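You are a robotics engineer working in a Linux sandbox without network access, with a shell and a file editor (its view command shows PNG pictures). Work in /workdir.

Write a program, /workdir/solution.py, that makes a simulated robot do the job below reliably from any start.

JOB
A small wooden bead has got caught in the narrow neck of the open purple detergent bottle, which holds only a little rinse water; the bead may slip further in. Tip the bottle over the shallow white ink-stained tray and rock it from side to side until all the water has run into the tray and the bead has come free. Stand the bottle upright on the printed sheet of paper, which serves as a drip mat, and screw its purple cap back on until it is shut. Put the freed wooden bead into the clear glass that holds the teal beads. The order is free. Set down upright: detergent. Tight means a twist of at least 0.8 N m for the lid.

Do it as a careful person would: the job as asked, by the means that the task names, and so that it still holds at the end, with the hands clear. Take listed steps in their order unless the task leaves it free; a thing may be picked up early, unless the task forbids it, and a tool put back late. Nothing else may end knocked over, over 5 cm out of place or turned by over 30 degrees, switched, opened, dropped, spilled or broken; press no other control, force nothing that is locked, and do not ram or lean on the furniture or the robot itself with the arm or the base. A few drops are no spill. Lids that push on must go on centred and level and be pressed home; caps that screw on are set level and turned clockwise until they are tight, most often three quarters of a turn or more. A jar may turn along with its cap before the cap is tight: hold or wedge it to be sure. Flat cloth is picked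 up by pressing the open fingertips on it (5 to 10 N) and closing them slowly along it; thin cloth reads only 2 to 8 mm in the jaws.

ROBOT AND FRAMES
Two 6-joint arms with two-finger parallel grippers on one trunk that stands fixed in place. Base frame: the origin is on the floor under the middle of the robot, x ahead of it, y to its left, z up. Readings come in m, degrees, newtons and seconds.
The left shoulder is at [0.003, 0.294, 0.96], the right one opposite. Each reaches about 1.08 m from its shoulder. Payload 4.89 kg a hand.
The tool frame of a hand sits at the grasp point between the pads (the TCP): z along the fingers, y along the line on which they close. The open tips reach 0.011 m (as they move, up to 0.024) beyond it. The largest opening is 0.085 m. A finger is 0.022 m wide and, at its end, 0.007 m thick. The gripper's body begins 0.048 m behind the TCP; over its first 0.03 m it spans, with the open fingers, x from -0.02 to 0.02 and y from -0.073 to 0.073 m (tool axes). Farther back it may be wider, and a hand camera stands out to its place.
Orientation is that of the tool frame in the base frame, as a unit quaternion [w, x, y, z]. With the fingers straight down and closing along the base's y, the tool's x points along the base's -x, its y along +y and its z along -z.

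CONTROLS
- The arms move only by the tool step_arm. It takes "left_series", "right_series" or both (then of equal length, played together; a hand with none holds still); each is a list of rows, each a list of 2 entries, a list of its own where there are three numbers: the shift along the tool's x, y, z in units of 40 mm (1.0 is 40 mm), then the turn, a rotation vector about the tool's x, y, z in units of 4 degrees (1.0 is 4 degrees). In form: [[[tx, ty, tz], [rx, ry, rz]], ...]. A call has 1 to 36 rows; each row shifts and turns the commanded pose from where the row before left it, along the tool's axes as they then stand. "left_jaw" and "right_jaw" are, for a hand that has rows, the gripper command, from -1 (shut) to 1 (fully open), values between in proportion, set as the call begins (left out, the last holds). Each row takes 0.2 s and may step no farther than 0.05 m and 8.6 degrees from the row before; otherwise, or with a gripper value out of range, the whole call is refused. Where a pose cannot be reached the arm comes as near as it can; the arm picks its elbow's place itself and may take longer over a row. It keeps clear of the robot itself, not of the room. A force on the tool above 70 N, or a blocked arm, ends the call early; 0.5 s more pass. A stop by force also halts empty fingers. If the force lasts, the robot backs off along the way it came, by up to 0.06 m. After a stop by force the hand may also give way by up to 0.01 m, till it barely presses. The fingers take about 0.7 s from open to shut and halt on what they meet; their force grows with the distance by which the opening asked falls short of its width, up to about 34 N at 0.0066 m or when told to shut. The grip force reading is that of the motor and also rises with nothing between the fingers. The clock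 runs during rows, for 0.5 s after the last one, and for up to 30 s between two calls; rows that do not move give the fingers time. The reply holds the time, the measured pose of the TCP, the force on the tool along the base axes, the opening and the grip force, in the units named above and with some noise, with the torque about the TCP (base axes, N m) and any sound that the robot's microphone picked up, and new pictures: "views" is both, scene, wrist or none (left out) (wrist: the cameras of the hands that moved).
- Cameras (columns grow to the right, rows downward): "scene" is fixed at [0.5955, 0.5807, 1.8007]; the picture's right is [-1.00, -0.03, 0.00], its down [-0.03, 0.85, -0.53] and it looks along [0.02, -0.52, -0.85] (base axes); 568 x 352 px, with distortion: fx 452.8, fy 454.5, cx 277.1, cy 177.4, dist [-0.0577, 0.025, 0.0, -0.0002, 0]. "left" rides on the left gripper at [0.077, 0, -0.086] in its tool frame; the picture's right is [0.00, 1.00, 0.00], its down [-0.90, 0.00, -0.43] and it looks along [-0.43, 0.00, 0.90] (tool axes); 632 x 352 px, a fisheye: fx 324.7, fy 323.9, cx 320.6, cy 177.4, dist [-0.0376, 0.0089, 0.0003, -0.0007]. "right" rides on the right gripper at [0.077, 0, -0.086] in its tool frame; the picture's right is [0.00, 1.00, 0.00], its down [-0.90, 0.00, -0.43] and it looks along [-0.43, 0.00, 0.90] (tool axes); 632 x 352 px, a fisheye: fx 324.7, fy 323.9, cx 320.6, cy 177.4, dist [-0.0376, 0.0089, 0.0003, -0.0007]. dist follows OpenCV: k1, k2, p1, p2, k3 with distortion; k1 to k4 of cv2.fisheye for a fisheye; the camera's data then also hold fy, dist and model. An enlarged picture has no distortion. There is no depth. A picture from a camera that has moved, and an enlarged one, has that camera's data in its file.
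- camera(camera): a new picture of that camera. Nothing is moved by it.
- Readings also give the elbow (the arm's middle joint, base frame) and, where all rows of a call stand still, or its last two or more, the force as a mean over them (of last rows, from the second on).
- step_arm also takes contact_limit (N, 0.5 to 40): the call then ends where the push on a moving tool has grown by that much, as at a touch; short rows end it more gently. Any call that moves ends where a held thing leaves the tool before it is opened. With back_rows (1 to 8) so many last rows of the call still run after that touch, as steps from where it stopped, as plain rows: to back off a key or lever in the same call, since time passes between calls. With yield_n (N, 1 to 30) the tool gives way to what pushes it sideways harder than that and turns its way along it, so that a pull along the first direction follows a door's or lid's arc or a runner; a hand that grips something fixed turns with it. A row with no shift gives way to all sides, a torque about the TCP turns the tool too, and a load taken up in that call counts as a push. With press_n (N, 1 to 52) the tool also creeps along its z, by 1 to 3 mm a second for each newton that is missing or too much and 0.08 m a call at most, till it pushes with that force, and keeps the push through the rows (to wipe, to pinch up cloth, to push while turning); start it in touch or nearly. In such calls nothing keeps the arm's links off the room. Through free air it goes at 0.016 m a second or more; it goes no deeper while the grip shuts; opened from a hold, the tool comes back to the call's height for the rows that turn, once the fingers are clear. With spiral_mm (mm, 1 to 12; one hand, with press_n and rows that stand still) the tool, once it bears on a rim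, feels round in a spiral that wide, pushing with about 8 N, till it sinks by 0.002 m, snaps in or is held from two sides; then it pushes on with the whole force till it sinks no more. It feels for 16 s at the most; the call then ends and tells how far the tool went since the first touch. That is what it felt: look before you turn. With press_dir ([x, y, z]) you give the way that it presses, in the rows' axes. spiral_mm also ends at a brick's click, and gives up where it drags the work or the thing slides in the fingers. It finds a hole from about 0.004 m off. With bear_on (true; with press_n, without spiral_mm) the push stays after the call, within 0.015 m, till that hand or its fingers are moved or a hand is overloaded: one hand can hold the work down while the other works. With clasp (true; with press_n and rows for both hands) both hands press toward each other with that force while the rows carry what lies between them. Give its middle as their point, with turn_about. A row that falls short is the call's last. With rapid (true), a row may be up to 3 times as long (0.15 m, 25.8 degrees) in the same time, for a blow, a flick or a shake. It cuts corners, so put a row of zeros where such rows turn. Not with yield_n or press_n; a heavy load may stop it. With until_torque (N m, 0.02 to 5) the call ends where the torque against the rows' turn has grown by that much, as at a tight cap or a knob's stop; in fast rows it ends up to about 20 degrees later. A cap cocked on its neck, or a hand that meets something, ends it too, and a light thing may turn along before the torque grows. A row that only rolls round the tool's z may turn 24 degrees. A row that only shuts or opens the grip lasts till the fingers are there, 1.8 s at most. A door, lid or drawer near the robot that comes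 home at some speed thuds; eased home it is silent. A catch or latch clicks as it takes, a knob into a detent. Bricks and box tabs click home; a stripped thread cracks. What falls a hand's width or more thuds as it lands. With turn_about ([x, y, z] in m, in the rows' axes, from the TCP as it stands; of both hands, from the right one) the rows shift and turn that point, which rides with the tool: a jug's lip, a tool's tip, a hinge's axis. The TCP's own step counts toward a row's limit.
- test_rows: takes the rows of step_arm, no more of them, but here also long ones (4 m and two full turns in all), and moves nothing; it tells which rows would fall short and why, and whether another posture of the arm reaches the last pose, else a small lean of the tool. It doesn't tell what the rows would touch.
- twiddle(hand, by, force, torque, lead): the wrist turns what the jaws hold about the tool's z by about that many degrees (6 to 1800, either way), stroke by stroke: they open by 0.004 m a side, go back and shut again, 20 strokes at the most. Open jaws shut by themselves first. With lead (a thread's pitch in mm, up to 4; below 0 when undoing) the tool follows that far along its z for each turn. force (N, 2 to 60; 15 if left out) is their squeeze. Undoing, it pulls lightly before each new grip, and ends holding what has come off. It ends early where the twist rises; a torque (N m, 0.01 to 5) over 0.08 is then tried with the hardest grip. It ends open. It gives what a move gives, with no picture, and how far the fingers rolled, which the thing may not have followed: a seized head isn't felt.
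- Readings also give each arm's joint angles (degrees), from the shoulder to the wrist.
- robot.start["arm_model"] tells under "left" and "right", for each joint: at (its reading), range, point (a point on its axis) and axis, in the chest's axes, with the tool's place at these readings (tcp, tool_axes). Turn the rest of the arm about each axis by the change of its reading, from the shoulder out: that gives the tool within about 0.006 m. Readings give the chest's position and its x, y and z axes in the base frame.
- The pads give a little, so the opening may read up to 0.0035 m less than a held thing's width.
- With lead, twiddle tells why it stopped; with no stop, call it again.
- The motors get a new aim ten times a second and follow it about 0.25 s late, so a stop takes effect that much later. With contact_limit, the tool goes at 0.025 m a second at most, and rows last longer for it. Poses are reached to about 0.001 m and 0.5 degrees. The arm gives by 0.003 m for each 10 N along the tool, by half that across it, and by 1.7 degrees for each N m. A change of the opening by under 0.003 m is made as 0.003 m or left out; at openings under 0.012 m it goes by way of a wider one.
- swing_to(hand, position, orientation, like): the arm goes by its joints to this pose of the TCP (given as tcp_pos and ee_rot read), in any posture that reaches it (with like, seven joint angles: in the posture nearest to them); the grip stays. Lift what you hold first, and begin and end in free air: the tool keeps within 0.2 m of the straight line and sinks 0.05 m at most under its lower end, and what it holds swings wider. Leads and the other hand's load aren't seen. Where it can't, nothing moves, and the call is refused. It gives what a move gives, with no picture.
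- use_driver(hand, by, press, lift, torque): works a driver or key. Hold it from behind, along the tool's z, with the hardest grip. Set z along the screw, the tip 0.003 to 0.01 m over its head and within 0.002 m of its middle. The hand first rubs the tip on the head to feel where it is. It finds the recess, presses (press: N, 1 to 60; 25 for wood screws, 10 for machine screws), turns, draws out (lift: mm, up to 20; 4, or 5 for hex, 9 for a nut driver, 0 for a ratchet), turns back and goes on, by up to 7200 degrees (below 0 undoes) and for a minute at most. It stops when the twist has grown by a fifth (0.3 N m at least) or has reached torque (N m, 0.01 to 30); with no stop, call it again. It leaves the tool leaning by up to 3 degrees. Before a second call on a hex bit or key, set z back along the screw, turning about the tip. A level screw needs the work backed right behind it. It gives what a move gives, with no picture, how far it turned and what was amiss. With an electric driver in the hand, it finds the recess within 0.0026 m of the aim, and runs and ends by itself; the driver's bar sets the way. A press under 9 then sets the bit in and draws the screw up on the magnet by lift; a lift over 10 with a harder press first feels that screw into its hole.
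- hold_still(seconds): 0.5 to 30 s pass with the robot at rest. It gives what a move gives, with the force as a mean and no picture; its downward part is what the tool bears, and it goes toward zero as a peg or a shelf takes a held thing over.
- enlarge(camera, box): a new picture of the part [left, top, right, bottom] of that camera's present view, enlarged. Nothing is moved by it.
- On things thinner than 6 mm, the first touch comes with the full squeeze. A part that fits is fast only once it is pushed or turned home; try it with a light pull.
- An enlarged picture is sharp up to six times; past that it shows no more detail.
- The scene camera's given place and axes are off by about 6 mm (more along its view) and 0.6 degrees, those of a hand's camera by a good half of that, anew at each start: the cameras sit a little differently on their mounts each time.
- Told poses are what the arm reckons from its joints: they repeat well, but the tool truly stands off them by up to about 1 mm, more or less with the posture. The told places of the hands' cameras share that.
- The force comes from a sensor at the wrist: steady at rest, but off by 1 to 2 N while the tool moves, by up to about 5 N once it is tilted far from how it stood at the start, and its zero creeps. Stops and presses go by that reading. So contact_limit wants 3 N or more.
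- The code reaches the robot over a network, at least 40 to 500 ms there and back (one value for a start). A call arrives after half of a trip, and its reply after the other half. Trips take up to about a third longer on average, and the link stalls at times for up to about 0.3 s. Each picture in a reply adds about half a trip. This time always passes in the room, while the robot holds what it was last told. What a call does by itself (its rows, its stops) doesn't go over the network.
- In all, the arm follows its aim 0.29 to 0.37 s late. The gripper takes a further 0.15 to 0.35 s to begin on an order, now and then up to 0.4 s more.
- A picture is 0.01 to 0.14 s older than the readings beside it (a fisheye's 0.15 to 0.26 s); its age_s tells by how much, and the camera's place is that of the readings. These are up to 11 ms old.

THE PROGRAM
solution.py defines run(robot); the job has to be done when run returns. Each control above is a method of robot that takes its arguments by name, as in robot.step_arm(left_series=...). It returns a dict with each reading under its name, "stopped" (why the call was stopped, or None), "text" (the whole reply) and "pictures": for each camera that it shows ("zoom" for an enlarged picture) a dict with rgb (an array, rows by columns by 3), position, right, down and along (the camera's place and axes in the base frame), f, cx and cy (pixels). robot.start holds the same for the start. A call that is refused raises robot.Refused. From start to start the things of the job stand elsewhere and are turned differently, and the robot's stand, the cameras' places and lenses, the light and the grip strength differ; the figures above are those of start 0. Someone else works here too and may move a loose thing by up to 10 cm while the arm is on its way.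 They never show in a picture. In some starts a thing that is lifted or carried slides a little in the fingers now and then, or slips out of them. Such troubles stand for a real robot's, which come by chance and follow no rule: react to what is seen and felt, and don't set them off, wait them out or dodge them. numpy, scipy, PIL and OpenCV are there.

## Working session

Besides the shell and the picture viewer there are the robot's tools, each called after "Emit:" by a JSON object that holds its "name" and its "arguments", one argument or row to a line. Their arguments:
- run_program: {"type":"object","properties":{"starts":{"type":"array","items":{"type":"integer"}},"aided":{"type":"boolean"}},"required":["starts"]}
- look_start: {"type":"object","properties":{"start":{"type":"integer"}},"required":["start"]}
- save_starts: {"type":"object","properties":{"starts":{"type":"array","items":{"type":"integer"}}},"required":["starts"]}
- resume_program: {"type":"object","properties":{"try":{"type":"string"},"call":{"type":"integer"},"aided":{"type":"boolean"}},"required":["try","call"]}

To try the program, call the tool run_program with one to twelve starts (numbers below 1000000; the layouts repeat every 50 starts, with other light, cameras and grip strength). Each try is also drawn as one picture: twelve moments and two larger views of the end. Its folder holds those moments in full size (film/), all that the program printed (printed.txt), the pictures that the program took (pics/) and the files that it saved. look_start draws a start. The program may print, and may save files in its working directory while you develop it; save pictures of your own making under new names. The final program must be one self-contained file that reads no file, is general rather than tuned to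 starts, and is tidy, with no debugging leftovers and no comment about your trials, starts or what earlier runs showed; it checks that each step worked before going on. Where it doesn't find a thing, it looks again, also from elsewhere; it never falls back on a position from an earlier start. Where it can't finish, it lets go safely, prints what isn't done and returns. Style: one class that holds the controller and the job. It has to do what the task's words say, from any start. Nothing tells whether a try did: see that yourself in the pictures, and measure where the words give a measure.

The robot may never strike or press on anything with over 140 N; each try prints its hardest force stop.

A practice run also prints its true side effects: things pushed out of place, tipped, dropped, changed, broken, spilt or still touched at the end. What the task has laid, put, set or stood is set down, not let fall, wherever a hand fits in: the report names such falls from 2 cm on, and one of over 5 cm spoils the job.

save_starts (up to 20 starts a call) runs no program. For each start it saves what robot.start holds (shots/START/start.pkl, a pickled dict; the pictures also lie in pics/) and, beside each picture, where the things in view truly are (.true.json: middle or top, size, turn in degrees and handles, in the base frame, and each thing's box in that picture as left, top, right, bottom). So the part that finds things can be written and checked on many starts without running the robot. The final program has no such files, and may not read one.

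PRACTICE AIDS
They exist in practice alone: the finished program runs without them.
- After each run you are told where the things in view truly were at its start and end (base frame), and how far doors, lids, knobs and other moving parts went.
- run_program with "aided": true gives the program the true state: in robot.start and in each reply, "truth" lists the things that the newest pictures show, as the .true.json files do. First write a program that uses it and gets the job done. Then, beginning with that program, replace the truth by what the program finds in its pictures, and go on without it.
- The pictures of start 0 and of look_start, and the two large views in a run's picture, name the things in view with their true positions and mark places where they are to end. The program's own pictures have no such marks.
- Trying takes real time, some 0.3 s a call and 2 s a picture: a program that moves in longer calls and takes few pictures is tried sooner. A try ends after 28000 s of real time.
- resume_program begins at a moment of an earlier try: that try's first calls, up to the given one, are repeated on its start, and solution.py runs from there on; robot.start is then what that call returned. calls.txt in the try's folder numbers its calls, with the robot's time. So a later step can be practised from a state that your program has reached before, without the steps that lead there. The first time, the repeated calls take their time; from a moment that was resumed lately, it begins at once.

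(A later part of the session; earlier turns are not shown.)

```bash
cd /workdir; cat src/a_geometry.py src/b_vision.py
```

```text
"""Empty the detergent bottle into the tray, cap it, stand it on the paper, and put the bead into the glass.

The right hand holds the bottle by its handle. The left hand turns the bottle by its neck where the handle
faces away, screws the cap on and moves the bead. Poses are 4 x 4 matrices; lengths are m, angles degrees.
"""
import contextlib
import itertools

import cv2
import numpy as np
from scipy import ndimage, optimize
from scipy.spatial.transform import Rotation

# ---------------------------------------------------------------- sizes of the things

DESK_Z = 0.74
RIM_Z, RIM_R, SPOUT_Z = 0.25, 0.025, 0.283      # the bottle's rim, and the height at which its neck ends
HANDLE_X, HANDLE_Z, HANDLE_WIDTH = 0.07, 0.157, 0.024
NECK_WIDTH = 0.052
CAP_R, CAP_H, CAP_GRIP_Z, CAP_SHUT_Z = 0.029, 0.04, 0.026, 0.247
TRAY_HALF, TRAY_CORNER, TRAY_H, TRAY_FLOOR = (0.07, 0.05), 0.02, 0.016, 0.004
GLASS_R, GLASS_H, GLASS_FILL = 0.04, 0.092, 0.018
PAPER_HALF = (0.14, 0.108)
BEAD_R = 0.009
OPEN = 0.085

# Blocks with rounded upright edges in each thing's own frame: x0, x1, y0, y1, z0, z1, corner radius.
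# The desk's frame lies at its front left corner, x along the front edge; the bottle's x points to its handle.
BLOCKS = {
    'desk': [(0, 1.6, 0, 0.8, -0.1, 0, 0)],
    'furniture': [(0.395, 1.25, 0.397, 0.8, 0, 0.14, 0),        # monitor riser
                  (0.58, 1.25, 0.435, 0.8, 0, 0.16, 0),         # monitor foot
                  (0.305, 1.4, 0.513, 0.8, 0, 1.0, 0),          # monitor
                  (0.08, 0.295, 0.455, 0.8, 0, 0.1, 0),         # box
                  (1.08, 1.6, 0.2, 0.8, 0, 0.8, 0),             # lamp
                  (0.7, 1.6, -1.3, -0.5, -0.7, 0.25, 0),        # chair
                  (-1.4, -0.05, 0.165, 0.8, -0.1, 0.03, 0),     # side table
                  (-1.2, -0.52, 0.22, 0.58, 0, 0.36, 0),        # sewing machine
                  (-1.4, 1.6, 0.78, 0.9, 0, 1.5, 0)],           # wall
    'robot': [(-0.16, 0.16, -0.58, 0.58, 0, 0.8, 0), (-0.14, -0.05, -0.04, 0.04, 0.8, 2.0, 0)],
    'bottle': [(-0.083, 0.083, -0.046, 0.046, 0, 0.115, 0.03), (-0.083, 0.03, -0.046, 0.046, 0, 0.225, 0.03),
               (0, 0.08, -0.013, 0.013, 0, 0.22, 0.01), (-0.03, 0.03, -0.03, 0.03, 0, 0.292, 0.03)],
    'cap': [(-CAP_R, CAP_R, -CAP_R, CAP_R, 0, CAP_H, CAP_R)],
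    'tray': [(-TRAY_HALF[0], TRAY_HALF[0], -TRAY_HALF[1], TRAY_HALF[1], 0, TRAY_H, TRAY_CORNER)],
    'glass': [(-GLASS_R, GLASS_R, -GLASS_R, GLASS_R, 0, GLASS_H, GLASS_R)],
}

# ---------------------------------------------------------------- poses


def shifted(x=0.0, y=0.0, z=0.0):
    offset = np.stack(np.broadcast_arrays(x, y, z), -1)
    pose = np.tile(np.eye(4), offset.shape[:-1] + (1, 1))
    pose[..., :3, 3] = offset
    return pose


def turned(axis, degrees):
    angle = np.radians(degrees)
    i, j = {'x': (1, 2), 'y': (2, 0), 'z': (0, 1)}[axis]
    pose = np.tile(np.eye(4), np.shape(angle) + (1, 1))
    pose[..., i, i] = pose[..., j, j] = np.cos(angle)
    pose[..., j, i], pose[..., i, j] = np.sin(angle), -np.sin(angle)
    return pose


def standing(x, y, yaw=0.0, lift=0.0):
    """Pose of a thing that stands on the desk, or hangs upright above it."""
    return shifted(x, y, DESK_Z + lift) @ turned('z', yaw)


def pointing(heading, pitch):
    """Tool orientation: the fingers point along heading, pitched down, with the camera above or beyond them."""
    return turned('z', heading) @ turned('y', np.add(pitch, 90)) @ turned('z', 180)


def apply(pose, points):
    return np.asarray(points, float) @ np.swapaxes(pose[..., :3, :3], -1, -2) + pose[..., None, :3, 3]


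def place(pose):
    return pose[..., :3, 3]


def yaw_of(pose):
    return np.degrees(np.arctan2(pose[..., 1, 0], pose[..., 0, 0]))


def upright(pose):
    return pose[..., 2, 2] > 0.7


def wrapped(degrees):
    return (degrees + 180) % 360 - 180


def unit(vector):
    return vector / np.linalg.norm(vector, axis=-1, keepdims=True)


def grid(*axes):
    """All combinations of the given values, as one flat array for each axis."""
    return [values.ravel() for values in np.meshgrid(*axes, indexing='ij')]


def between(first, last, share):
    """Poses on the straight way from first to last."""
    share = np.asarray(share)[..., None]
    turn = Rotation.from_matrix(first[:3, :3].T @ last[..., :3, :3]).as_rotvec()
    poses = shifted(*(place(first) + share * (place(last) - place(first))).T)
    poses[..., :3, :3] = first[:3, :3] @ Rotation.from_rotvec(share * turn).as_matrix()
    return poses


def turn_between(first, last):
    return np.degrees(Rotation.from_matrix(first[:3, :3].T @ last[..., :3, :3]).magnitude())


def steps_of(path):
    """Shift (m) and rotation vector (degrees) from each pose to the next, in the axes of the former."""
    steps = np.linalg.inv(path[:-1]) @ path[1:]
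    return place(steps), Rotation.from_matrix(steps[:, :3, :3]).as_rotvec(degrees=True)


def oval(x0, x1, half_y, z, power=2.0, count=24):
    """Points on a level superellipse."""
    angle = np.linspace(0, 2 * np.pi, count, endpoint=False)
    x, y = (np.sign(wave) * np.abs(wave) ** (2 / power) for wave in (np.cos(angle), np.sin(angle)))
    return np.stack([(x0 + x1) / 2 + x * (x1 - x0) / 2, y * half_y, np.full(count, z)], 1)


def circle(radius, z, count=24):
    return oval(-radius, radius, radius, z, count=count)


def beside(blocks, points):
    """Signed level distance from each point to each block."""
    x0, x1, y0, y1, _, _, corner = np.transpose(blocks)
    x = np.abs(points[..., 0, None] - (x0 + x1) / 2) - (x1 - x0) / 2 + corner
    y = np.abs(points[..., 1, None] - (y0 + y1) / 2) - (y1 - y0) / 2 + corner
    return np.hypot(np.maximum(x, 0), np.maximum(y, 0)) + np.minimum(np.maximum(x, y), 0) - corner


def distance_to(blocks, points):
    """Signed distance from each point to the nearest of some blocks."""
    z0, z1 = np.transpose(blocks)[4:6]
    side, z = beside(blocks, points), np.abs(points[..., 2, None] - (z0 + z1) / 2) - (z1 - z0) / 2
    return (np.hypot(np.maximum(side, 0), np.maximum(z, 0)) + np.minimum(np.maximum(side, z), 0)).min(-1)


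def lift_over(blocks, centres, radii):
    """How far each ball has to rise to lie on top of the blocks below it."""
    square = radii[:, None] ** 2 - np.maximum(beside(blocks, centres), 0) ** 2
    lift = np.transpose(blocks)[5] + np.sqrt(np.maximum(square, 0)) - centres[..., 2, None]
    return np.where(square > 0, lift, -np.inf).max(-1)


# Points on the skin of the things that are carried.
SKINS = {
    'bottle': np.concatenate(
        [oval(-0.083, 0.083, 0.046, z, 3.5, 16) for z in (0, 0.05, 0.1)]
        + [oval(-0.083, 0.03, 0.046, z, 3.5, 12) for z in (0.145, 0.19)]
        + [circle(0.035, 0.224, 8), circle(0.028, 0.255, 8), circle(0.028, SPOUT_Z, 12), [(0.078, 0, 0.21)]]),
    'cap': np.concatenate([circle(CAP_R, z, 8) for z in (0, CAP_H)]),
    'bead': np.zeros((1, 3)),
}

# ---------------------------------------------------------------- the arms (the left mirrors the right)

OTHER = {'left': 'right', 'right': 'left'}
MIRROR = {'left': np.diag([1.0, -1, 1, 1]), 'right': np.eye(4)}
SHOULDER = np.array([0.06, -0.42, 0.96])
UPPER_ARM, FOREARM, WRIST_SIDE, WRIST_OUT, TOOL_LENGTH = 0.425, 0.392, 0.134, 0.1, 0.242
JOINT_LOW = np.array([-168, -93, 9, -65, -160, -174.5])
JOINT_HIGH = np.array([168, 110, 163, 272, 160, 174.5])
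WRIST_SIGN = {'left': 1, 'right': -1}       # the right wrist works folded up, which keeps it off the desk
CAMERA = np.array([[0, -0.9026, -0.4305, 0.077], [1, 0, 0, 0], [0, -0.4305, 0.9026, -0.086], [0, 0, 0, 1]])

# Balls (x, y, z, radius) that cover the links, in the frames of the upper arm, forearm, wrist and tool.
LINK_BALLS = [np.array(balls) for balls in (
    [(0, 0, 0, 0.08)] + [(0, 0.138, z, 0.072) for z in np.linspace(0, UPPER_ARM, 6)],
    [(0, 0.03, 0, 0.07)] + [(0, 0.007, z, 0.052) for z in np.linspace(0.07, FOREARM, 6)],
    [(0, -0.15, 0, 0.052), (0, -0.07, 0, 0.047), (-0.018, 0, 0, 0.052), (0.04, 0, 0, 0.047)],
    [(0, 0, -0.26, 0.052), (0, 0, -0.21, 0.048), (0, 0, -0.165, 0.046), (0, 0, -0.12, 0.044),
     (0.075, -0.016, -0.095, 0.028), (0.075, 0.016, -0.095, 0.028), (-0.04, 0, -0.09, 0.028)])]
LONG_LINKS, BEFORE_HAND, BEFORE_FINGERS = 14, 20, 25        # counts of balls from the shoulder on


def link_frames(hand, joints):
    """Frames of the upper arm, forearm, wrist and tool."""
    q = np.moveaxis(joints, -1, 0)
    upper = shifted(*SHOULDER) @ turned('z', q[0]) @ turned('y', q[1])
    fore = upper @ shifted(z=UPPER_ARM) @ turned('y', q[2])
    wrist = fore @ shifted(0, WRIST_SIDE, FOREARM) @ turned('y', -q[3])
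    tool = wrist @ shifted(WRIST_OUT) @ turned('x', -q[4] - 90) @ turned('z', q[5] + 180) @ shifted(z=TOOL_LENGTH)
    return [MIRROR[hand] @ frame for frame in (upper, fore, wrist, tool @ MIRROR[hand])]


def joints_for(hand, pose):
    """Joint angles that put the tool at pose; NaN where it is out of reach."""
    pose = MIRROR[hand] @ pose @ MIRROR[hand]
    tool_x, tool_z = pose[..., :3, 0], pose[..., :3, 2]
    wrist = place(pose) - TOOL_LENGTH * tool_z - SHOULDER
    with np.errstate(invalid='ignore', divide='ignore'):
        q1 = np.arctan2(wrist[..., 1], wrist[..., 0]) - np.arcsin(WRIST_SIDE / np.hypot(wrist[..., 0], wrist[..., 1]))
        ahead = np.stack([np.cos(q1), np.sin(q1), 0 * q1], -1)
        aside = np.cross([0, 0, 1], ahead)
        q5 = WRIST_SIGN[hand] * np.arccos(np.clip((tool_z * aside).sum(-1), -1, 1))
        out = np.cross(tool_z, aside) / np.sin(q5)[..., None]
        joint = wrist - WRIST_OUT * out
        reach, height = (joint * ahead).sum(-1), joint[..., 2]
        q3 = np.arccos((reach ** 2 + height ** 2 - UPPER_ARM ** 2 - FOREARM ** 2) / (2 * UPPER_ARM * FOREARM))
        q2 = np.arctan2(reach, height) - np.arctan2(FOREARM * np.sin(q3), UPPER_ARM + FOREARM * np.cos(q3))
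        q4 = (q2 + q3 - np.arctan2(-out[..., 2], (out * ahead).sum(-1)) + 1.3) % (2 * np.pi) - 1.3
        q6 = np.arctan2(-(np.cross(out, tool_x) * tool_z).sum(-1), -(out * tool_x).sum(-1))
    return np.degrees(np.stack([q1, q2, q3, q4, q5, q6], -1))


def slack(joints):
    """By how much the joints stay within their ranges and away from a stretched wrist."""
    return np.minimum(np.minimum(joints - JOINT_LOW, JOINT_HIGH - joints).min(-1), np.abs(joints[..., 4]) - 15)


def allowed(joints, spare=4):
    return slack(joints) > spare


def finger_balls(opening):
    side = [(0, opening / 2 + 0.003, 0.006, 0.013), (0, opening / 2 + 0.012, -0.022, 0.018),
            (0, 0.042 + 0.12 * opening, -0.055, 0.024)]
    return np.concatenate([side, np.multiply(side, (1, -1, 1, 1)), [(0, 0, -0.08, 0.038)]])


def arm_balls(hand, joints, opening):
    """Centres and radii of the balls that cover an arm, from the shoulder to the fingers."""
    frames = link_frames(hand, joints)
    groups = list(zip(frames, LINK_BALLS)) + [(frames[3], finger_balls(opening))]
    return (np.concatenate([apply(frame, balls[:, :3]) for frame, balls in groups], -2),
            np.concatenate([balls[:, 3] for _, balls in groups]))


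def gaps(centres, radii, other_centres, other_radii):
    """For each ball, the gap to the nearest of the other balls."""
    square = ((centres ** 2).sum(-1)[..., None] + (other_centres ** 2).sum(-1)[..., None, :]
              - 2 * centres @ np.swapaxes(other_centres, -1, -2))
    return (np.sqrt(np.maximum(square, 0)) - other_radii).min(-1) - radii


# ---------------------------------------------------------------- pictures


def lens(picture, angle):
    """How far from the middle of a fisheye picture a ray shows, in focal lengths."""
    return angle * np.polyval([*picture['dist'][::-1], 1], angle ** 2)


def rays_through(picture, rows, columns):
    x, y = (columns - picture['cx']) / picture['f'], (rows - picture['cy']) / picture['fy']
    aside, angles = np.hypot(x, y) + 1e-9, np.linspace(0, 1.6, 400)
    angle = np.interp(aside, lens(picture, angles), angles)
    return np.stack([x * np.sin(angle) / aside, y * np.sin(angle) / aside, np.cos(angle)], -1) @ picture['axes']


def pixels_of(picture, points):
    """Rows and columns at which points show."""
    x, y, z = np.moveaxis((points - picture['position']) @ picture['axes'].T, -1, 0)
    aside = np.hypot(x, y) + 1e-9
    scale = lens(picture, np.minimum(np.arctan2(aside, z), 1.6)) / aside
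    return [picture['cy'] + picture['fy'] * y * scale, picture['cx'] + picture['f'] * x * scale]


def tone_at(picture, tone, points):
    """One of a picture's tones where the points show in it; NaN outside the picture."""
    return ndimage.map_coordinates(picture[tone], pixels_of(picture, points), order=1, cval=np.nan)


def prepared(picture):
    """Adds to a picture its tones (logarithms of colour ratios) and the rays along the outline of what is purple."""
    picture = dict(picture, axes=np.array([picture[key] for key in ('right', 'down', 'along')]))
    smooth = cv2.GaussianBlur(picture['rgb'].astype(np.float32), (0, 0), 0.8)
    red, green, blue = np.moveaxis(np.log(smooth + 6), -1, 0)
    light, warm, pink = np.log(smooth.mean(-1) + 6), red - blue, (red + blue) / 2 - green
    purple = (pink > 0.25) & (blue - green > 0.4) & (blue > 3.4)
    purple = ndimage.binary_opening(purple | ndimage.binary_fill_holes(purple) & (light < 3.6))
    other = ((light > 4.3) & (pink < 0.12)) | ((warm > 0.4) & (red > 3.8))
    unclear = ndimage.binary_dilation(purple | (light < 3.9), iterations=2)
    outline = np.nonzero(ndimage.binary_dilation(purple) & ~ndimage.binary_erosion(purple, border_value=1))
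    unclipped = np.where(smooth.max(-1) < 252, light, 0)
    tan = np.maximum(warm, np.percentile(warm[unclipped >= np.percentile(unclipped, 85)], 30) + 0.12)
    ink = cv2.GaussianBlur(cv2.morphologyEx(light, cv2.MORPH_BLACKHAT, np.ones((7, 7), np.uint8)), (0, 0), 2)
    warm, pink, ink = np.where(unclear, np.nan, [warm, pink, ink])
    return dict(picture, light=light, red=red, teal=green - red, tan=tan, warm=warm, pink=pink, ink=ink,
                purple=purple.astype(np.float32) - other,
                rays=rays_through(picture, *outline), sharp=ndimage.binary_dilation(other, iterations=3)[outline])


# ---------------------------------------------------------------- things told by the contrast along their edges

LEVERS = {'desk': 0.6, 'paper': 0.12, 'tray': 0.06}      # a turn of 1 radian moves their edges about so far


def rim_of(half, corner, z, count):
    """Points round a rounded rectangle, and the outward direction at each."""
    toward = oval(-half[0], half[0], half[1], 0, 2.0, count)
    toward /= np.abs(toward[:, :2] / half).max(1, keepdims=True)
    core = np.clip(toward, [corner - half[0], corner - half[1], 0], [half[0] - corner, half[1] - corner, 0])
    outward = unit(toward - core)
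    return core + corner * outward + (0, 0, z), outward


def contrasts(name, gap):
    """Pairs of points on a thing: (tone, full contrast, points that have more of it, points that have less)."""
    if name == 'fingers':
        corners = np.array([(-0.011, 0, -0.024), (-0.011, 0, 0.0105), (0.011, 0, 0.0105), (0.011, 0.0065, 0.0105),
                            (0.011, 0.0065, 0.003)]) + (0, OPEN / 2, 0)
        edge = np.concatenate([np.linspace(a, b, 8)[1:-1] for a, b in zip(corners, corners[1:])])
        outward = gap / 3 * np.repeat([(-0.7, -0.7, 0), (0, -0.8, 0.6), (0.5, 0, 0.8), (0.4, 0.9, 0)], 6, 0)
        return [('red', 0.8, (edge + outward) * side, (edge - outward) * side) for side in ((1, 1, 1), (1, -1, 1))]
    if name == 'desk':
        edge = np.array([(x, 0, 0) for x in np.linspace(0.05, 0.9, 24)] + [(0, y, 0) for y in np.linspace(0.05, 0.5, 24)])
        inward = np.repeat([(0, gap, 0), (gap, 0, 0)], 24, 0)
        return [('light', 0.5, edge + inward, edge - inward)]
    if name == 'tray':
        edge, outward = rim_of(TRAY_HALF, TRAY_CORNER, TRAY_H, 28)
        pairs = [('warm', 0.06, edge - (0.001 + gap) * outward, edge + gap * outward)]
        rim = edge - 0.002 * outward
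        return pairs + [('light', 0.1, rim, rim + side * outward) for side in (-0.004, 0.004) if gap < 0.005]
    if name == 'paper':
        edge, outward = rim_of(PAPER_HALF, 0.005, 0, 48)
        text, blank = rim_of((0.054, 0.08), 0.005, 0, 24)
        text += (0.055, 0.008, 0)
        return [('pink', 0.02, edge - (gap + 0.003) * outward, edge + (gap + 0.003) * outward),
                ('ink', 0.01, text - (gap + 0.006) * blank, text + (gap + 0.008) * blank)]
    if name == 'glass':
        rim = circle(GLASS_R - 0.001, GLASS_H)
        return [('teal', 0.2, circle(0.019, 0.014), circle(0.036 + gap, 0.014)),
                *[('light', 0.2, circle(GLASS_R - 0.001 + side, GLASS_H), rim) for side in (-0.005, 0.005)]]
    inner, outer = circle(max(BEAD_R - 0.0005 - gap, 0.002), 0, 16), circle(BEAD_R + 0.0005 + gap, 0, 16)
    return [('tan', 0.2, inner, outer), ('warm', 0.3, inner, outer)]


def contrast_scores(name, pictures, poses, gap):
    """For each picture and pose, from -1 to 1, how well the thing's contrasts show."""
    scores = [[np.nan_to_num(np.tanh((tone_at(picture, tone, apply(poses, more))
                                      - tone_at(picture, tone, apply(poses, less))) / full)).mean(-1)
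               for picture in pictures] for tone, full, more, less in contrasts(name, gap)]
    return np.min(scores, 0) if name in ('fingers', 'paper') else np.mean(scores, 0)


def match(name, pictures, poses, step):
    """The pose at which a thing's contrasts show best, and its score; the search starts from poses a step apart."""
    thirds = np.array([-1, 0, 1]) / 3
    x, y, z, yaw = grid(thirds, thirds, thirds if name == 'fingers' else [0],
                        np.degrees(thirds / LEVERS[name]) if name in LEVERS else [0])
    while True:
        scores = contrast_scores(name, pictures, poses, max(step, 0.0015)).sum(0)
        poses = poses[np.argsort(-scores)[:int(step * 20000)]]
        if step < 0.001:
            return poses[0], contrast_scores(name, pictures, poses[0], 0.003).max()
        poses = (poses[:, None] @ shifted(x * step, y * step, z * step) @ turned('z', yaw * step)).reshape(-1, 4, 4)
        step /= 3


# ---------------------------------------------------------------- purple things, told by their outline

# Level sections of the bottle (z, x0, x1, half width, power of the superellipse), and its handle's middle line.
BOTTLE_SECTIONS = np.array([(0, -0.08, 0.081, 0.045, 2.8), (0.191, -0.08, 0.081, 0.045, 3),
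                            (0.207, -0.063, 0.05, 0.039, 2.7), (0.212, -0.053, 0.033, 0.036, 2.7),
                            (0.226, -0.0335, 0.0335, 0.0345, 2.5), (0.237, -0.026, 0.026, 0.0265, 2)])
HANDLE_LINE = np.array([(0.0675, 0, 0.105), (0.0665, 0, 0.192), (0.0585, 0, 0.2035), (0.03, 0, 0.213)])
HEIGHTS = {'bottle': RIM_Z, 'cap': CAP_H}
INSIDES = {'bottle': np.concatenate([oval(-0.075, 0.015, 0.038, z, count=6) for z in (0.11, 0.15, 0.19)] + [
    [(x, 0, z) for x in (-0.075, 0.075) for z in (0.004, 0.05, 0.1)], HANDLE_LINE, circle(0.025, 0.225, 4)]),
    'cap': np.concatenate([circle(CAP_R - 0.006, z, 8) for z in (0.006, CAP_H - 0.006)])}
# The ways in which they lie when they have fallen, with their middles over the origin.
LYING = {'bottle': np.array([shifted(z=half) @ turned(axis, side) @ shifted(z=-RIM_Z / 2)
                             for axis, half in (('x', 0.046), ('y', 0.083)) for side in (90, -90)]),
         'cap': shifted(z=[CAP_R]) @ turned('x', 90) @ shifted(z=-CAP_H / 2)}
CAP_FLIP = shifted(z=CAP_H) @ turned('y', 180)      # the cap's outline is the same either way up
# How far a fit may shift a thing along, and turn it about, x, y and z: of the room, or of the tool that holds it.
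ON_DESK = {'bottle': (0.05, 0.05, 0, 0, 0, 30), 'cap': (0.05, 0.05, 0, 0, 0, 0)}
FALLEN = (0.05, 0.05, 0.002, 2, 2, 30)
IN_HAND = {'bottle': (0.008, 0.001, 0.008, 8, 8, 4), 'cap': (0.006, 0.0005, 0.003, 1, 3, 0)}


def middle_of(name, pose):
    return place(pose @ shifted(z=HEIGHTS.get(name, 0) / 2))


def depth(name, points):
    """About how far points lie outside the visible skin of the bottle or the cap; negative inside."""
    x, y, z = np.moveaxis(points, -1, 0)
    ends = np.maximum(-z, z - HEIGHTS[name])
    if name == 'cap':
        side = np.hypot(x, y) - CAP_R
        return np.maximum(np.maximum(side, ends), 0.707 * (side + z - CAP_H + 0.004))
    x0, x1, half, power = (np.interp(z, BOTTLE_SECTIONS[:, 0], column) for column in BOTTLE_SECTIONS.T[1:])
    off = x - (x0 + x1) / 2
    side = np.hypot(off, y) * (1 - (np.abs(2 * off / (x1 - x0)) ** power + np.abs(y / half) ** power + 1e-12) ** (-1 / power))
    notch = np.minimum(x - 0.0225, np.minimum(z - 0.1115, 0.21 - z))
    result = np.maximum(np.maximum(side, ends), notch)
    for start, way in zip(HANDLE_LINE, np.diff(HANDLE_LINE, axis=0)):
        share = np.clip((points - start) @ way / (way @ way), 0, 1)
        result = np.minimum(result, np.linalg.norm(points - start - share[..., None] * way, axis=-1) - 0.011)
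    return result


def passing(name, pose, eyes, rays):
    """In a thing's frame: where each ray comes nearest to it or goes deepest, and where it first meets it."""
    eyes, rays = apply(np.linalg.inv(pose), eyes), rays @ pose[:3, :3]
    each = np.arange(len(rays))
    middle = eyes + rays * (((0, 0, HEIGHTS[name] / 2) - eyes) * rays).sum(1, keepdims=True)
    points = middle[:, None] + rays[:, None] * np.linspace(-1, 1, 41)[:, None] * (HEIGHTS[name] / 2 + 0.025)
    depths = depth(name, points)
    first = points[each, (depths <= np.maximum(depths.min(1, keepdims=True), 0)).argmax(1)]
    points = points[each, depths.argmin(1), None] + rays[:, None] * np.linspace(-0.005, 0.005, 11)[:, None]
    return points[each, depth(name, points).argmin(1)], first


def outline_near(name, pose, pictures, others, reach, count):
    """Eyes, rays and sharpness of the purple outline within reach of a thing, without that of the other things."""
    parts = []
    for picture in pictures:
        rays, sharp = picture['rays'], picture['sharp']
        eyes = np.broadcast_to(picture['position'], rays.shape)
        ahead = rays @ (middle_of(name, pose) - picture['position']) > 0
        keep = ahead & (depth(name, passing(name, pose, eyes, rays)[0]) < reach)
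        for other, other_pose in others.items():
            keep &= depth(other, passing(other, other_pose, eyes, rays)[0]) > 0.005
        chosen = np.flatnonzero(keep)[::keep.sum() // count | 1]
        parts.append((eyes[chosen], rays[chosen], sharp[chosen]))
    return [np.concatenate(part) for part in zip(*parts)]


def misses(name, pose, outline):
    """Where and by how much the rays of an outline pass a thing (below 0: go through it), and which of them count.

    A ray that borders on something dark, on the label or on the mouth only has to hit the thing; the others graze it.
    """
    eyes, rays, sharp = outline
    points, first = passing(name, pose, eyes, rays)
    mouth = (np.hypot(*first.T[:2]) < 0.0235) & (first[:, 2] > 0.24)
    label = (np.abs(first - (0, 0, 0.046)) < (0.072, 1, 0.042)).all(1) & (name == 'bottle')
    miss = depth(name, points)
    return points, miss, (sharp & ~mouth & ~label) | (miss > 0)


def fit_outline(name, pose, tool, outline, widths=(0.016, 0.008, 0.004, 0.002)):
    """Moves a thing on the desk, or in the tool, till it fits an outline; tells its pose and the share that agrees."""
    pivot = np.linalg.inv(pose) @ (standing(*middle_of(name, pose)[:2]) if tool is None else tool)
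    freedom = IN_HAND[name] if tool is not None else ON_DESK[name] if upright(pose) else FALLEN
    freedom, moved = np.concatenate([freedom[:3], np.radians(freedom[3:])]) + 1e-6, np.zeros(6)
    for width in np.repeat(widths, 3):
        points, miss, counts = misses(name, pose, outline)
        slope = depth(name, points[:, None] + 0.002 * np.eye(3)) - depth(name, points[:, None] - 0.002 * np.eye(3))
        along = outline[1] @ pose[:3, :3]
        normal = unit(slope - along * (slope * along).sum(1, keepdims=True) + 1e-9) @ pivot[:3, :3]
        change = np.concatenate([normal, np.cross(apply(np.linalg.inv(pivot), points), normal)], 1)
        weighted = change.T * counts / (1 + (miss / width) ** 2) ** 2 / (4 * width) ** 2
        step = np.linalg.solve(weighted @ change + np.diag(freedom ** -2), weighted @ miss - moved / freedom ** 2)
        move = shifted(*step[:3])
        move[:3, :3] = Rotation.from_rotvec(step[3:]).as_matrix()
        pose, moved = pose @ pivot @ move @ np.linalg.inv(pivot), moved + step
    grazes = np.abs(miss) < 0.003
    return pose, grazes.sum() / max((counts | grazes).sum(), 0.6 * len(miss), 30)


def likeliest(pictures, guesses):
    """The few among many guesses at the bottle's pose whose silhouettes cover the most purple and the least else."""
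    covers = np.zeros(len(guesses))
    for picture in pictures:
        tone = picture['purple'][::4, ::4] - 0.1
        rows, columns = pixels_of(picture, apply(guesses, SKINS['bottle'] * (1, 1, RIM_Z / SPOUT_Z)))
        for index, corners in enumerate((np.stack([columns, rows], -1) / 4).round().astype(np.int32)):
            silhouette = cv2.fillConvexPoly(np.zeros(tone.shape, np.uint8), cv2.convexHull(corners), 1)
            covers[index] += (tone * silhouette).sum()
    return guesses[np.argsort(-covers)[:6]]


def purple_scores(name, pictures, poses, others):
    """For each picture and pose, from -1 to 1, how purple the thing's place is; 0 where another explains it."""
    scores = np.array([np.nan_to_num(tone_at(picture, 'purple', apply(poses, INSIDES[name]))).mean(-1)
                       for picture in pictures])
    for picture, row in zip(pictures, scores):
        for other, other_pose in others.items():
            rays = unit(middle_of(name, poses[row > 0]) - picture['position'])
            eyes = np.broadcast_to(picture['position'], rays.shape)
            row[row > 0] *= depth(other, passing(other, other_pose, eyes, rays)[0]) > 0.005
    return scores


def fit_purple(name, pictures, guesses, others, tool=None):
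    """The pose of the bottle or the cap that fits best, starting from some guesses, and its score."""
    outline = outline_near(name, guesses[0], pictures, others, 0.04 if tool is None and upright(np.array(guesses)).all() else 0.15, 200)
    pose, _ = max((fit_outline(name, guess, tool, outline) for guess in guesses), key=lambda fit: fit[1])
    outline = outline_near(name, pose, pictures, others, 0.025 if tool is None else 0.15, 400)
    return fit_outline(name, pose, tool, outline, (0.004, 0.002))


def shading(pictures, pose):
    """The share of the cap that shows as it should: dark where one looks into its opening, and light elsewhere."""
    points, agrees = np.concatenate([INSIDES['cap'], circle(0.008, CAP_H / 2, 8)]), []
    for picture in pictures:
        eye = apply(np.linalg.inv(pose), [picture['position']])[0]
        entry = points + (eye - points) * points[:, 2:] / (points[:, 2:] - eye[2])
        into = (eye[2] < 0) & (np.linalg.norm(entry, axis=1) < CAP_R - 0.003)
        dark = tone_at(picture, 'light', apply(pose, points)) < np.percentile(picture['light'], 80) - 1.3
        agrees.append(into == dark)
    return np.mean(agrees)


def fit_fallen_cap(pictures, guesses, others, before):
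    """Like fit_purple, for a cap that may lie any way round; in doubt it still points as before."""
    fits = [fit_purple('cap', pictures, guesses[upright(guesses) == stands], others) for stands in (True, False)]
    fits += [(pose @ CAP_FLIP, score) for pose, score in fits]
    return max(fits, key=lambda fit: fit[1] + shading(pictures, fit[0]) + 0.08 * fit[0][:3, 2] @ before[:3, 2])
```

```bash
cd /workdir; cat src/c_control.py
```

```text
# ---------------------------------------------------------------- the controller and the job

STILL = [[0, 0, 0], [0, 0, 0]]
STANDOFF = 0.09
CARRY_LIFT, FALLEN_LIFT = 0.02, 0.08
BEAD_OPENING = 0.03
FINGERTIPS = np.transpose(grid((-0.011, 0.011), (-0.0215, 0.0215), [0.0228]))       # their corners, opened for the bead
HANDLE_GRIP = shifted(HANDLE_X, 0, HANDLE_Z) @ pointing(180, 5)     # the tool in the bottle's frame
SLIDES = np.array([turned('y', pitch) @ shifted(along) @ turned('x', twist)       # of a thing, in the tool's axes
                   for pitch in range(-36, 37, 12) for along in np.arange(-3, 4) * 0.015 for twist in range(-45, 46, 15)])
SURVEY = {'left': shifted(0.44, 0.12, 1.25) @ pointing(45, 52),
          'right': shifted(0.55, -0.35, 1.17) @ pointing(28, 28)}
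PARK = {'left': shifted(0.42, 0.36, 1.15) @ pointing(180, 90), 'right': SURVEY['right']}
CAP_GRIPS = shifted(z=CAP_GRIP_Z) @ pointing(np.arange(0, 360, 15), 90)
ABOVE_NECK = shifted(z=SPOUT_Z + 0.06) @ pointing(0, 90)
WOUND_BACK, TIGHT = 165, 1.0        # the last joint's angle at which screwing begins, and the twist (N m) that ends it
FAR = shifted(z=10)
BEAD_ROLL, POUR_ROLL, ROCK_SWING = 112, 167, 8
ROLLS = np.linspace(0, POUR_ROLL, 31)

# For each thing: the step of the search over the desk, the turns that are tried, and the score that shows it is there.
SEARCHES = {'bottle': (0.02, np.arange(0, 360, 45), 0.42), 'cap': (0.01, [0], 0.5),
            'tray': (0.01, np.arange(0, 180, 10), 0.38), 'paper': (0.018, np.arange(0, 360, 9), 0.4),
            'glass': (0.006, [0], 0.5), 'bead': (0.005, [0], 0.55)}
NEARBY, ANYWHERE = 0.13, 1.3


class Job:
    def __init__(self, robot):
        self.robot = robot
        self.now = robot.start
        self.at = {'robot': np.eye(4)}                  # where the things that stand were last seen
        self.held = {'left': None, 'right': None}       # name of the held thing, and the tool's pose in its frame
        self.mounts = dict.fromkeys(OTHER, (0.5, place(CAMERA) @ CAMERA[:3, :3]))       # score, offset from the TCP
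        self.fallen = set()                             # things that may have ceased to stand upright
        self.emptied = self.capped = False
        self.random = np.random.default_rng(0)

    # ------------------------------------------------------------ readings and moves

    def call(self, control, **arguments):
        try:
            reply = getattr(self.robot, control)(**arguments)
        except self.robot.Refused as refusal:
            raise RuntimeError(f'{control} was refused ({refusal})') from refusal
        if 'left_tcp_pos' in reply:
            self.now = reply
        return reply

    def tool(self, hand):
        pose = shifted(*self.now[hand + '_tcp_pos'])
        pose[:3, :3] = Rotation.from_quat(np.roll(self.now[hand + '_ee_rot'], -1)).as_matrix()
        return pose

    def joints(self, hand):
        return np.delete(self.now[hand + '_joint angles'], 2)

    def opening(self, hand):
        return self.now[hand + '_grip_width']

    def holds(self, hand):
        return self.opening(hand) > 0.01

    def held_pose(self, hand):
        return self.tool(hand) @ np.linalg.inv(self.held[hand][1])

    def pose_of(self, name):
        """Where a thing is, be it held or standing; None if that is not known."""
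        for hand, held in self.held.items():
            if held and held[0] == name:
                return self.held_pose(hand)
        if name == 'cap' and self.capped:
            return self.pose_of('bottle') @ shifted(z=CAP_SHUT_Z)
        return self.at.get(name)

    def play(self, hand, rows, **options):
        """Runs rows; tells why they were stopped, or None."""
        return self.call('step_arm', **{hand + '_series': rows}, **options)['stopped']

    def set_jaws(self, hand, opening):
        self.play(hand, [STILL] * 5, **{hand + '_jaw': 2 * opening / OPEN - 1})

    def follow(self, hand, path, pace=1.0, **options):
        """Runs along a path of tool poses, easing in and out; tells why it was stopped, or None."""
        path = np.concatenate([[self.tool(hand)], path])
        shifts, turns = steps_of(path)
        effort = np.maximum(np.linalg.norm(shifts, axis=1) / 0.04, np.linalg.norm(turns, axis=1) / 7.5) / pace
        done = np.concatenate([[0], np.cumsum(effort + 1e-9)])
        calls = int(np.ceil(1.5 * done[-1] / 34))
        time = np.linspace(0, 1, max(2, int(np.ceil(1.5 * done[-1] / calls))) + 1)[1:]
        for part in range(calls):
            index = np.interp((part + time ** 2 * (3 - 2 * time)) / calls * done[-1], done, np.arange(len(done)))
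            whole = np.minimum(index.astype(int), len(path) - 2)
            aims = [between(path[i], path[i + 1], share) for i, share in zip(whole, index - whole)]
            shifts, turns = steps_of(np.array([self.tool(hand), *aims]))
            rows = [[(shift / 0.04).tolist(), (turn / 4).tolist()] for shift, turn in zip(shifts, turns)]
            stopped = self.play(hand, rows + [STILL], **options)
            if stopped:
                return stopped
            if np.linalg.norm(place(self.tool(hand)) - place(aims[-1])) > 0.012:
                return 'fell short'
        return None

    def move(self, hand, path, pace=1.0, **options):
        stopped = self.follow(hand, path, pace, **options)
        if stopped:
            raise RuntimeError(f'the {hand} arm was stopped ({stopped})')

    def touch_down(self, hand, depth, force=4.0):
        """Lowers the hand slowly by depth at most; tells whether it met something."""
        rows = [[(self.tool(hand)[2, :3] * -0.002 / 0.04).tolist(), [0, 0, 0]]] * min(36, int(np.ceil(depth / 0.002)))
        return bool(self.play(hand, rows, contact_limit=force))

    # ------------------------------------------------------------ planning

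    def over_desk(self, points):
        """How far points lie within the desk's front and left edges."""
        return apply(np.linalg.inv(self.at['desk']), points)[..., :2].min(-1)

    def room_around(self, hand, centres, radii, ignore=(), things=None, other=None):
        """Gap from each ball to the things, and to the other arm in the postures given (else as it stands)."""
        room = np.ones(centres.shape[:-1])
        for name, pose in {**self.at, **(things or {})}.items():
            if name in BLOCKS and name not in ignore:
                room = np.minimum(room, distance_to(BLOCKS[name], apply(np.linalg.inv(pose), centres)) - radii)
        other = self.joints(OTHER[hand])[None] if other is None else other
        if len(other):
            held = self.held[OTHER[hand]]
            far, far_radii = self.body(OTHER[hand], other, OPEN, held if held and held[0] not in ignore else None)
            room = np.minimum(room, gaps(centres, radii, far.reshape(-1, 3), np.tile(far_radii, len(other))))
        return room

    @staticmethod
    def body(hand, joints, opening, held):
        centres, radii = arm_balls(hand, joints, opening)
        if held:
            skin = apply(link_frames(hand, joints)[3] @ np.linalg.inv(held[1]), SKINS[held[0]])
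            centres, radii = np.concatenate([centres, skin], -2), np.concatenate([radii, np.zeros(skin.shape[-2])])
        return centres, radii

    def room(self, hand, poses, touch=(), opening=None, held=None, spare=4, **world):
        """The clearance of an arm at each tool pose, -1 out of reach. The fingers may meet the things in touch."""
        joints = joints_for(hand, poses)
        able = allowed(joints, spare)
        result = np.full(able.shape, -1.0)
        if able.any():
            held = self.held[hand] if held is None else held
            centres, radii = self.body(hand, joints[able], self.opening(hand) if opening is None else opening, held)
            own = (held[0],) if held else ()
            load = BEFORE_FINGERS + len(finger_balls(0))
            parts = [(slice(BEFORE_FINGERS), own), (slice(BEFORE_FINGERS, load), (*own, *touch)),
                     (slice(load, None), (*own, *touch, 'desk'))]
            rooms = [self.room_around(hand, centres[:, part], radii[part], ignore, **world) for part, ignore in parts]
            rooms.append(0.015 + gaps(centres[:, BEFORE_HAND:], radii[BEFORE_HAND:],
                                      centres[:, :LONG_LINKS], radii[:LONG_LINKS]))
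            result[able] = np.concatenate(rooms, 1).min(1)
        return result

    def room_along(self, hand, path, spare, **terms):
        joints = joints_for(hand, path)
        if not allowed(joints, spare).all() or np.abs(np.diff(joints, axis=0)).max() > 30:
            return np.full(len(path), -1.0)
        return self.room(hand, path, spare=spare, **terms)

    def route(self, hand, start, goal, poses_of, bend, margin=0.03, tries=150, **terms):
        """A clear path between two states: the straight one, else the shortest of some curved ones, else None."""
        ends = poses_of(np.array([start, goal]))
        spare = min(0, slack(joints_for(hand, ends[0])) - 1)
        first, last = self.room(hand, ends, spare=spare, **terms) - 0.003
        t = np.linspace(0, 1, 48)[:, None]
        needed = np.minimum(margin, np.minimum(first + 0.2 * t ** 2, last + 0.2 * (1 - t) ** 2))[:, 0]
        found = []
        for count in range(tries if first > -1 and last > 0 else 0):
            early, late = (bend() * min(1.0, count / 40) for _ in range(2))
            path = poses_of(start + t * (goal - start) + 3 * t * (1 - t) * ((1 - t) * early + t * late))
            if (self.room_along(hand, path, spare, **terms) >= needed).all():
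                found.append(path)
                if count == 0 or len(found) == 4:
                    break
        return min(found, key=lambda path: np.linalg.norm(steps_of(path)[0], axis=1).sum()
                   + bool(self.held[hand]) * 5 * max(0, 0.08 - self.over_desk(place(path)).min()), default=None)

    def free_route(self, hand, goal):
        return self.route(hand, self.joints(hand), joints_for(hand, goal), lambda joints: link_frames(hand, joints)[3],
                          lambda: self.random.normal((0, -25, 0, 0, 0, 0), (20, 20, 25, 25, 20, 30)), tries=300)

    def carry_route(self, hand, held, start, goal, **terms):
        """A path that takes a held thing from one pose to another, as low as it can."""
        def poses_of(states):
            x, y, z, yaw, share = states.T
            poses = between(start, goal, share)
            poses[:, :3, :3] = turned('z', yaw)[:, :3, :3] @ poses[:, :3, :3]
            return shifted(x, y, z) @ poses @ held[1]

        return self.route(hand, np.zeros(5), np.eye(5)[4], poses_of,
                          lambda: self.random.uniform((-0.2, -0.2, 0, -40, 0), (0.1, 0.2, 0.25, 40, 0)),
                          margin=0.02 if upright(start) else 0.04, tries=80, held=held, **terms)

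    def go_to_any(self, hand, poses, cost=0.0):
        """Goes through free air to the cheapest of the poses that has a clear way; tells which."""
        travel = np.abs(joints_for(hand, poses) - self.joints(hand)) @ (1, 1, 1, 0.6, 0.6, 0.3)
        for index in np.argsort(cost + travel / 100)[:8]:
            path = self.free_route(hand, poses[index])
            if path is not None:
                self.move(hand, path, 0.6 if self.held[hand] else 1.0)
                return index
        raise RuntimeError(f'the {hand} arm has no clear way')

    def park(self, hand):
        self.go_to_any(hand, PARK[hand][None])

    def approach_room(self, hand, grips, name, opening=OPEN, standoff=STANDOFF, **world):
        """Clearance for coming straight at each grip."""
        stations = [grips @ shifted(z=-standoff * share) for share in (0, 0.5, 1)]
        room = np.min([self.room(hand, poses, (name, 'desk'), opening, (), **world) for poses in stations], 0)
        return np.where(np.abs(joints_for(hand, stations[0]) - joints_for(hand, stations[2])).max(-1) < 60, room, -1)

    def bottle_spots(self):
        """Poses in which the bottle stands free on the desk with its handle in the right hand's reach."""
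        along, depth, yaw = grid(np.arange(0.16, 1.0, 0.04), np.arange(0.08, 0.34, 0.04), np.arange(150, 290, 15))
        spots = standing(*place(self.at['desk'] @ shifted(along, depth)).T[:2], yaw)
        spots = spots[allowed(joints_for('right', spots @ HANDLE_GRIP))]
        skin = apply(spots, SKINS['bottle'])
        room = np.min([self.over_desk(skin).min(1), self.room_around('right', skin, 0, ('bottle', 'desk'), other=()).min(1),
                       self.approach_room('right', spots @ HANDLE_GRIP, 'bottle', other=(), things={'bottle': FAR})], 0)
        return spots[room > 0.025], room[room > 0.025]

    def cap_spots(self):
        """Free places for the cap on the desk; those with room round them, and near to it, come first."""
        spots = self.at['desk'] @ shifted(*grid(np.arange(0.12, 0.5, 0.04), np.arange(0.1, 0.3, 0.04)))
        room = self.room_around('left', place(spots)[:, None], CAP_R, ('cap', 'desk'), other=())[:, 0]
        cost = np.linalg.norm(place(spots) - place(self.pose_of('cap')), axis=1) - 5 * np.minimum(room, 0.1)
        return spots[room > 0.03][np.argsort(cost[room > 0.03])]

    # ------------------------------------------------------------ looking

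    def look(self, *hands):
        """New pictures from the hands' cameras, whose places are checked against the open fingers that they show."""
        pictures = []
        for hand in hands:
            picture = prepared(self.call('camera', camera=hand)['pictures'][hand])
            if self.opening(hand) > OPEN - 0.001:
                guesses = self.tool(hand) @ shifted(*grid(*[np.linspace(-0.009, 0.009, 7)] * 3))
                fingers, score = match('fingers', [picture], guesses, 0.003)
                if score > self.mounts[hand][0]:
                    self.mounts[hand] = score, picture['axes'] @ (picture['position'] - place(fingers))
            pictures.append(dict(picture, position=place(self.tool(hand)) + self.mounts[hand][1] @ picture['axes']))
        return pictures

    def other_purple(self, name):
        return {other: self.pose_of(other) for other in HEIGHTS if other != name and self.pose_of(other) is not None}

    def inside(self, name, poses):
        """Whether poses lie over the inside of the tray or the glass."""
        return beside(BLOCKS[name], place(np.linalg.inv(self.at[name]) @ poses))[..., 0] < 0

    def sighting(self, name, pictures, reach):
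        """The pose on the desk, within reach of a thing's last place, at which it shows best; and its score."""
        step, turns, _ = SEARCHES[name]
        offsets = step * np.arange(-np.ceil(reach / step), np.ceil(reach / step) + 1)
        x, y, _ = middle_of(name, self.at.get(name, self.at['desk']))
        poses = standing(*grid(x + offsets, y + offsets))
        on_desk = place(np.linalg.inv(self.at['desk']) @ poses)[:, :2]
        poses = poses[((on_desk > 0.03) & (on_desk < (1.15, 0.45))).all(1)]
        if not len(poses):
            return None, 0
        if name == 'bead':
            poses[:, 2, 3] += BEAD_R + TRAY_FLOOR * self.inside('tray', poses) + GLASS_FILL * self.inside('glass', poses)
        turns = turned('z', turns)
        if name in self.fallen:
            turns = np.concatenate([turns, *(turned('z', yaw) @ LYING[name] for yaw in range(0, 360, 30))])
        poses = poses @ turns[:, None]
        if name not in HEIGHTS:
            fits = [match(name, pictures, poses.reshape(-1, 4, 4), step)]
            if name in LEVERS and name in self.at:
                fits.append(match(name, pictures, self.at[name][None], step))
            return max(fits, key=lambda fit: fit[1])
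        others = self.other_purple(name)
        scores = np.array([purple_scores(name, pictures, alike, others).sum(0) for alike in poses])
        guesses = poses[np.arange(len(turns)), scores.argmax(1)][np.argsort(-scores.max(1))][:32]
        if name == 'bottle' and name in self.at:
            guesses = [*guesses, self.at[name]]
        if scores.max() < 0.3:
            return None, 0
        if name == 'cap' and name in self.fallen:
            return fit_fallen_cap(pictures, guesses, others, self.at.get(name, np.eye(4)))
        return fit_purple(name, pictures, guesses, others)

    def locate(self, name, pictures, reach=NEARBY):
        """Notes where a thing stands; tells whether the pictures show it."""
        pose, score = self.sighting(name, pictures, reach)
        if score > SEARCHES[name][2]:
            self.at[name] = pose
        return score > SEARCHES[name][2]

    def has_moved(self, name, pictures):
        """Whether a thing clearly shows at another place than before, which is then noted."""
        pose, score = self.sighting(name, pictures, NEARBY)
        moved = (score > SEARCHES[name][2] and np.linalg.norm(place(pose) - place(self.at[name])) > 0.015
                 and (name in HEIGHTS or score > self.sighting(name, pictures, 0.001)[1] + 0.1))
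        if moved:
            self.at[name] = pose
        return moved

    def look_round(self, pictures):
        """Keeps up with the small things on the desk, which the arms have to go round."""
        for name in ('tray', 'glass', 'cap'):
            if name in self.at:
                self.has_moved(name, pictures)

    def check_grip(self, hand, pictures, stands=False):
        """Notes how the held thing lies in the fingers now; tells whether the pictures show that."""
        (name, grip), enough = self.held[hand], 0.5
        pose, tool, others = self.held_pose(hand), self.tool(hand), self.other_purple(name)
        if stands:
            pose, score = fit_purple(name, pictures, [standing(*place(pose)[:2], yaw_of(pose))], others)
        else:
            pose, score = fit_purple(name, pictures, [pose], others, tool)
        if score < enough and name == 'bottle':
            slid = fit_purple(name, pictures, likeliest(pictures, tool @ SLIDES @ np.linalg.inv(grip)), others, tool)
            (pose, score), enough = slid if slid[1] > score + 0.1 else (pose, score), 0.25
        if score > enough:
            self.held[hand] = name, np.linalg.inv(pose) @ tool
        return score > enough

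    def view(self, name, target, distance, pitch, other=None, then=None, away=False):
        """Puts the left camera where it sees target, clear of the right arm's postures; with away, somewhere new."""
        heading, steep, roll, far = grid(np.arange(0, 360, 30), (45, 60, 75, 88), (0, 90, 180, 270), (1.0, 1.25))
        eyes = shifted(*target) @ pointing(heading, steep) @ shifted(z=-distance * far) @ turned('z', roll)
        poses = eyes @ turned('x', -10) @ np.linalg.inv(CAMERA)
        sight = target + (place(eyes) - target)[:, None] * np.linspace(0.15, 1, 9)[:, None]
        free = self.room_around('left', sight, 0, (name, 'desk'), other=other if then is None else then).min(1)
        cost = 100 * np.maximum(0.07 - free, 0) + np.abs(steep - pitch) / 15 + 4 * (far - 1)
        if away:
            near = np.linalg.norm(place(eyes) - place(self.tool('left') @ CAMERA), axis=1) < 0.4 * distance
            cost += 10 * near + self.random.uniform(0, 2, len(cost))
        clear = np.minimum(self.room('left', poses), self.room('left', poses, other=other)) > 0.045
        if not clear.any():
            raise RuntimeError(f'no view of the {name}')
        self.go_to_any('left', poses[clear], cost[clear])

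    def search(self, name, distance, pitch, **postures):
        """Gets a good view of a thing with the left camera, trying other sides and the whole desk if need be."""
        misses = 0 if name in self.at else 2
        for _ in range(10):
            if misses < 2:
                target, far = middle_of(name, self.at[name]), distance
            else:
                target, far = place(self.at['desk'] @ shifted(0.8 - 0.3 * ((misses - 2) % 3), 0.2)), max(distance, 0.45)
            self.view(name, target, far, pitch, away=misses > 0, **postures)
            pictures = self.look('left')
            if not self.locate(name, pictures, ANYWHERE if misses else NEARBY):
                misses += 1
            elif misses > 1 or np.linalg.norm((middle_of(name, self.at[name]) - target)[:2]) > 0.08:
                misses = 0
            else:
                return pictures
        self.fallen |= {name} & set(LYING)
        raise RuntimeError(f'the {name} is nowhere to be seen')
```

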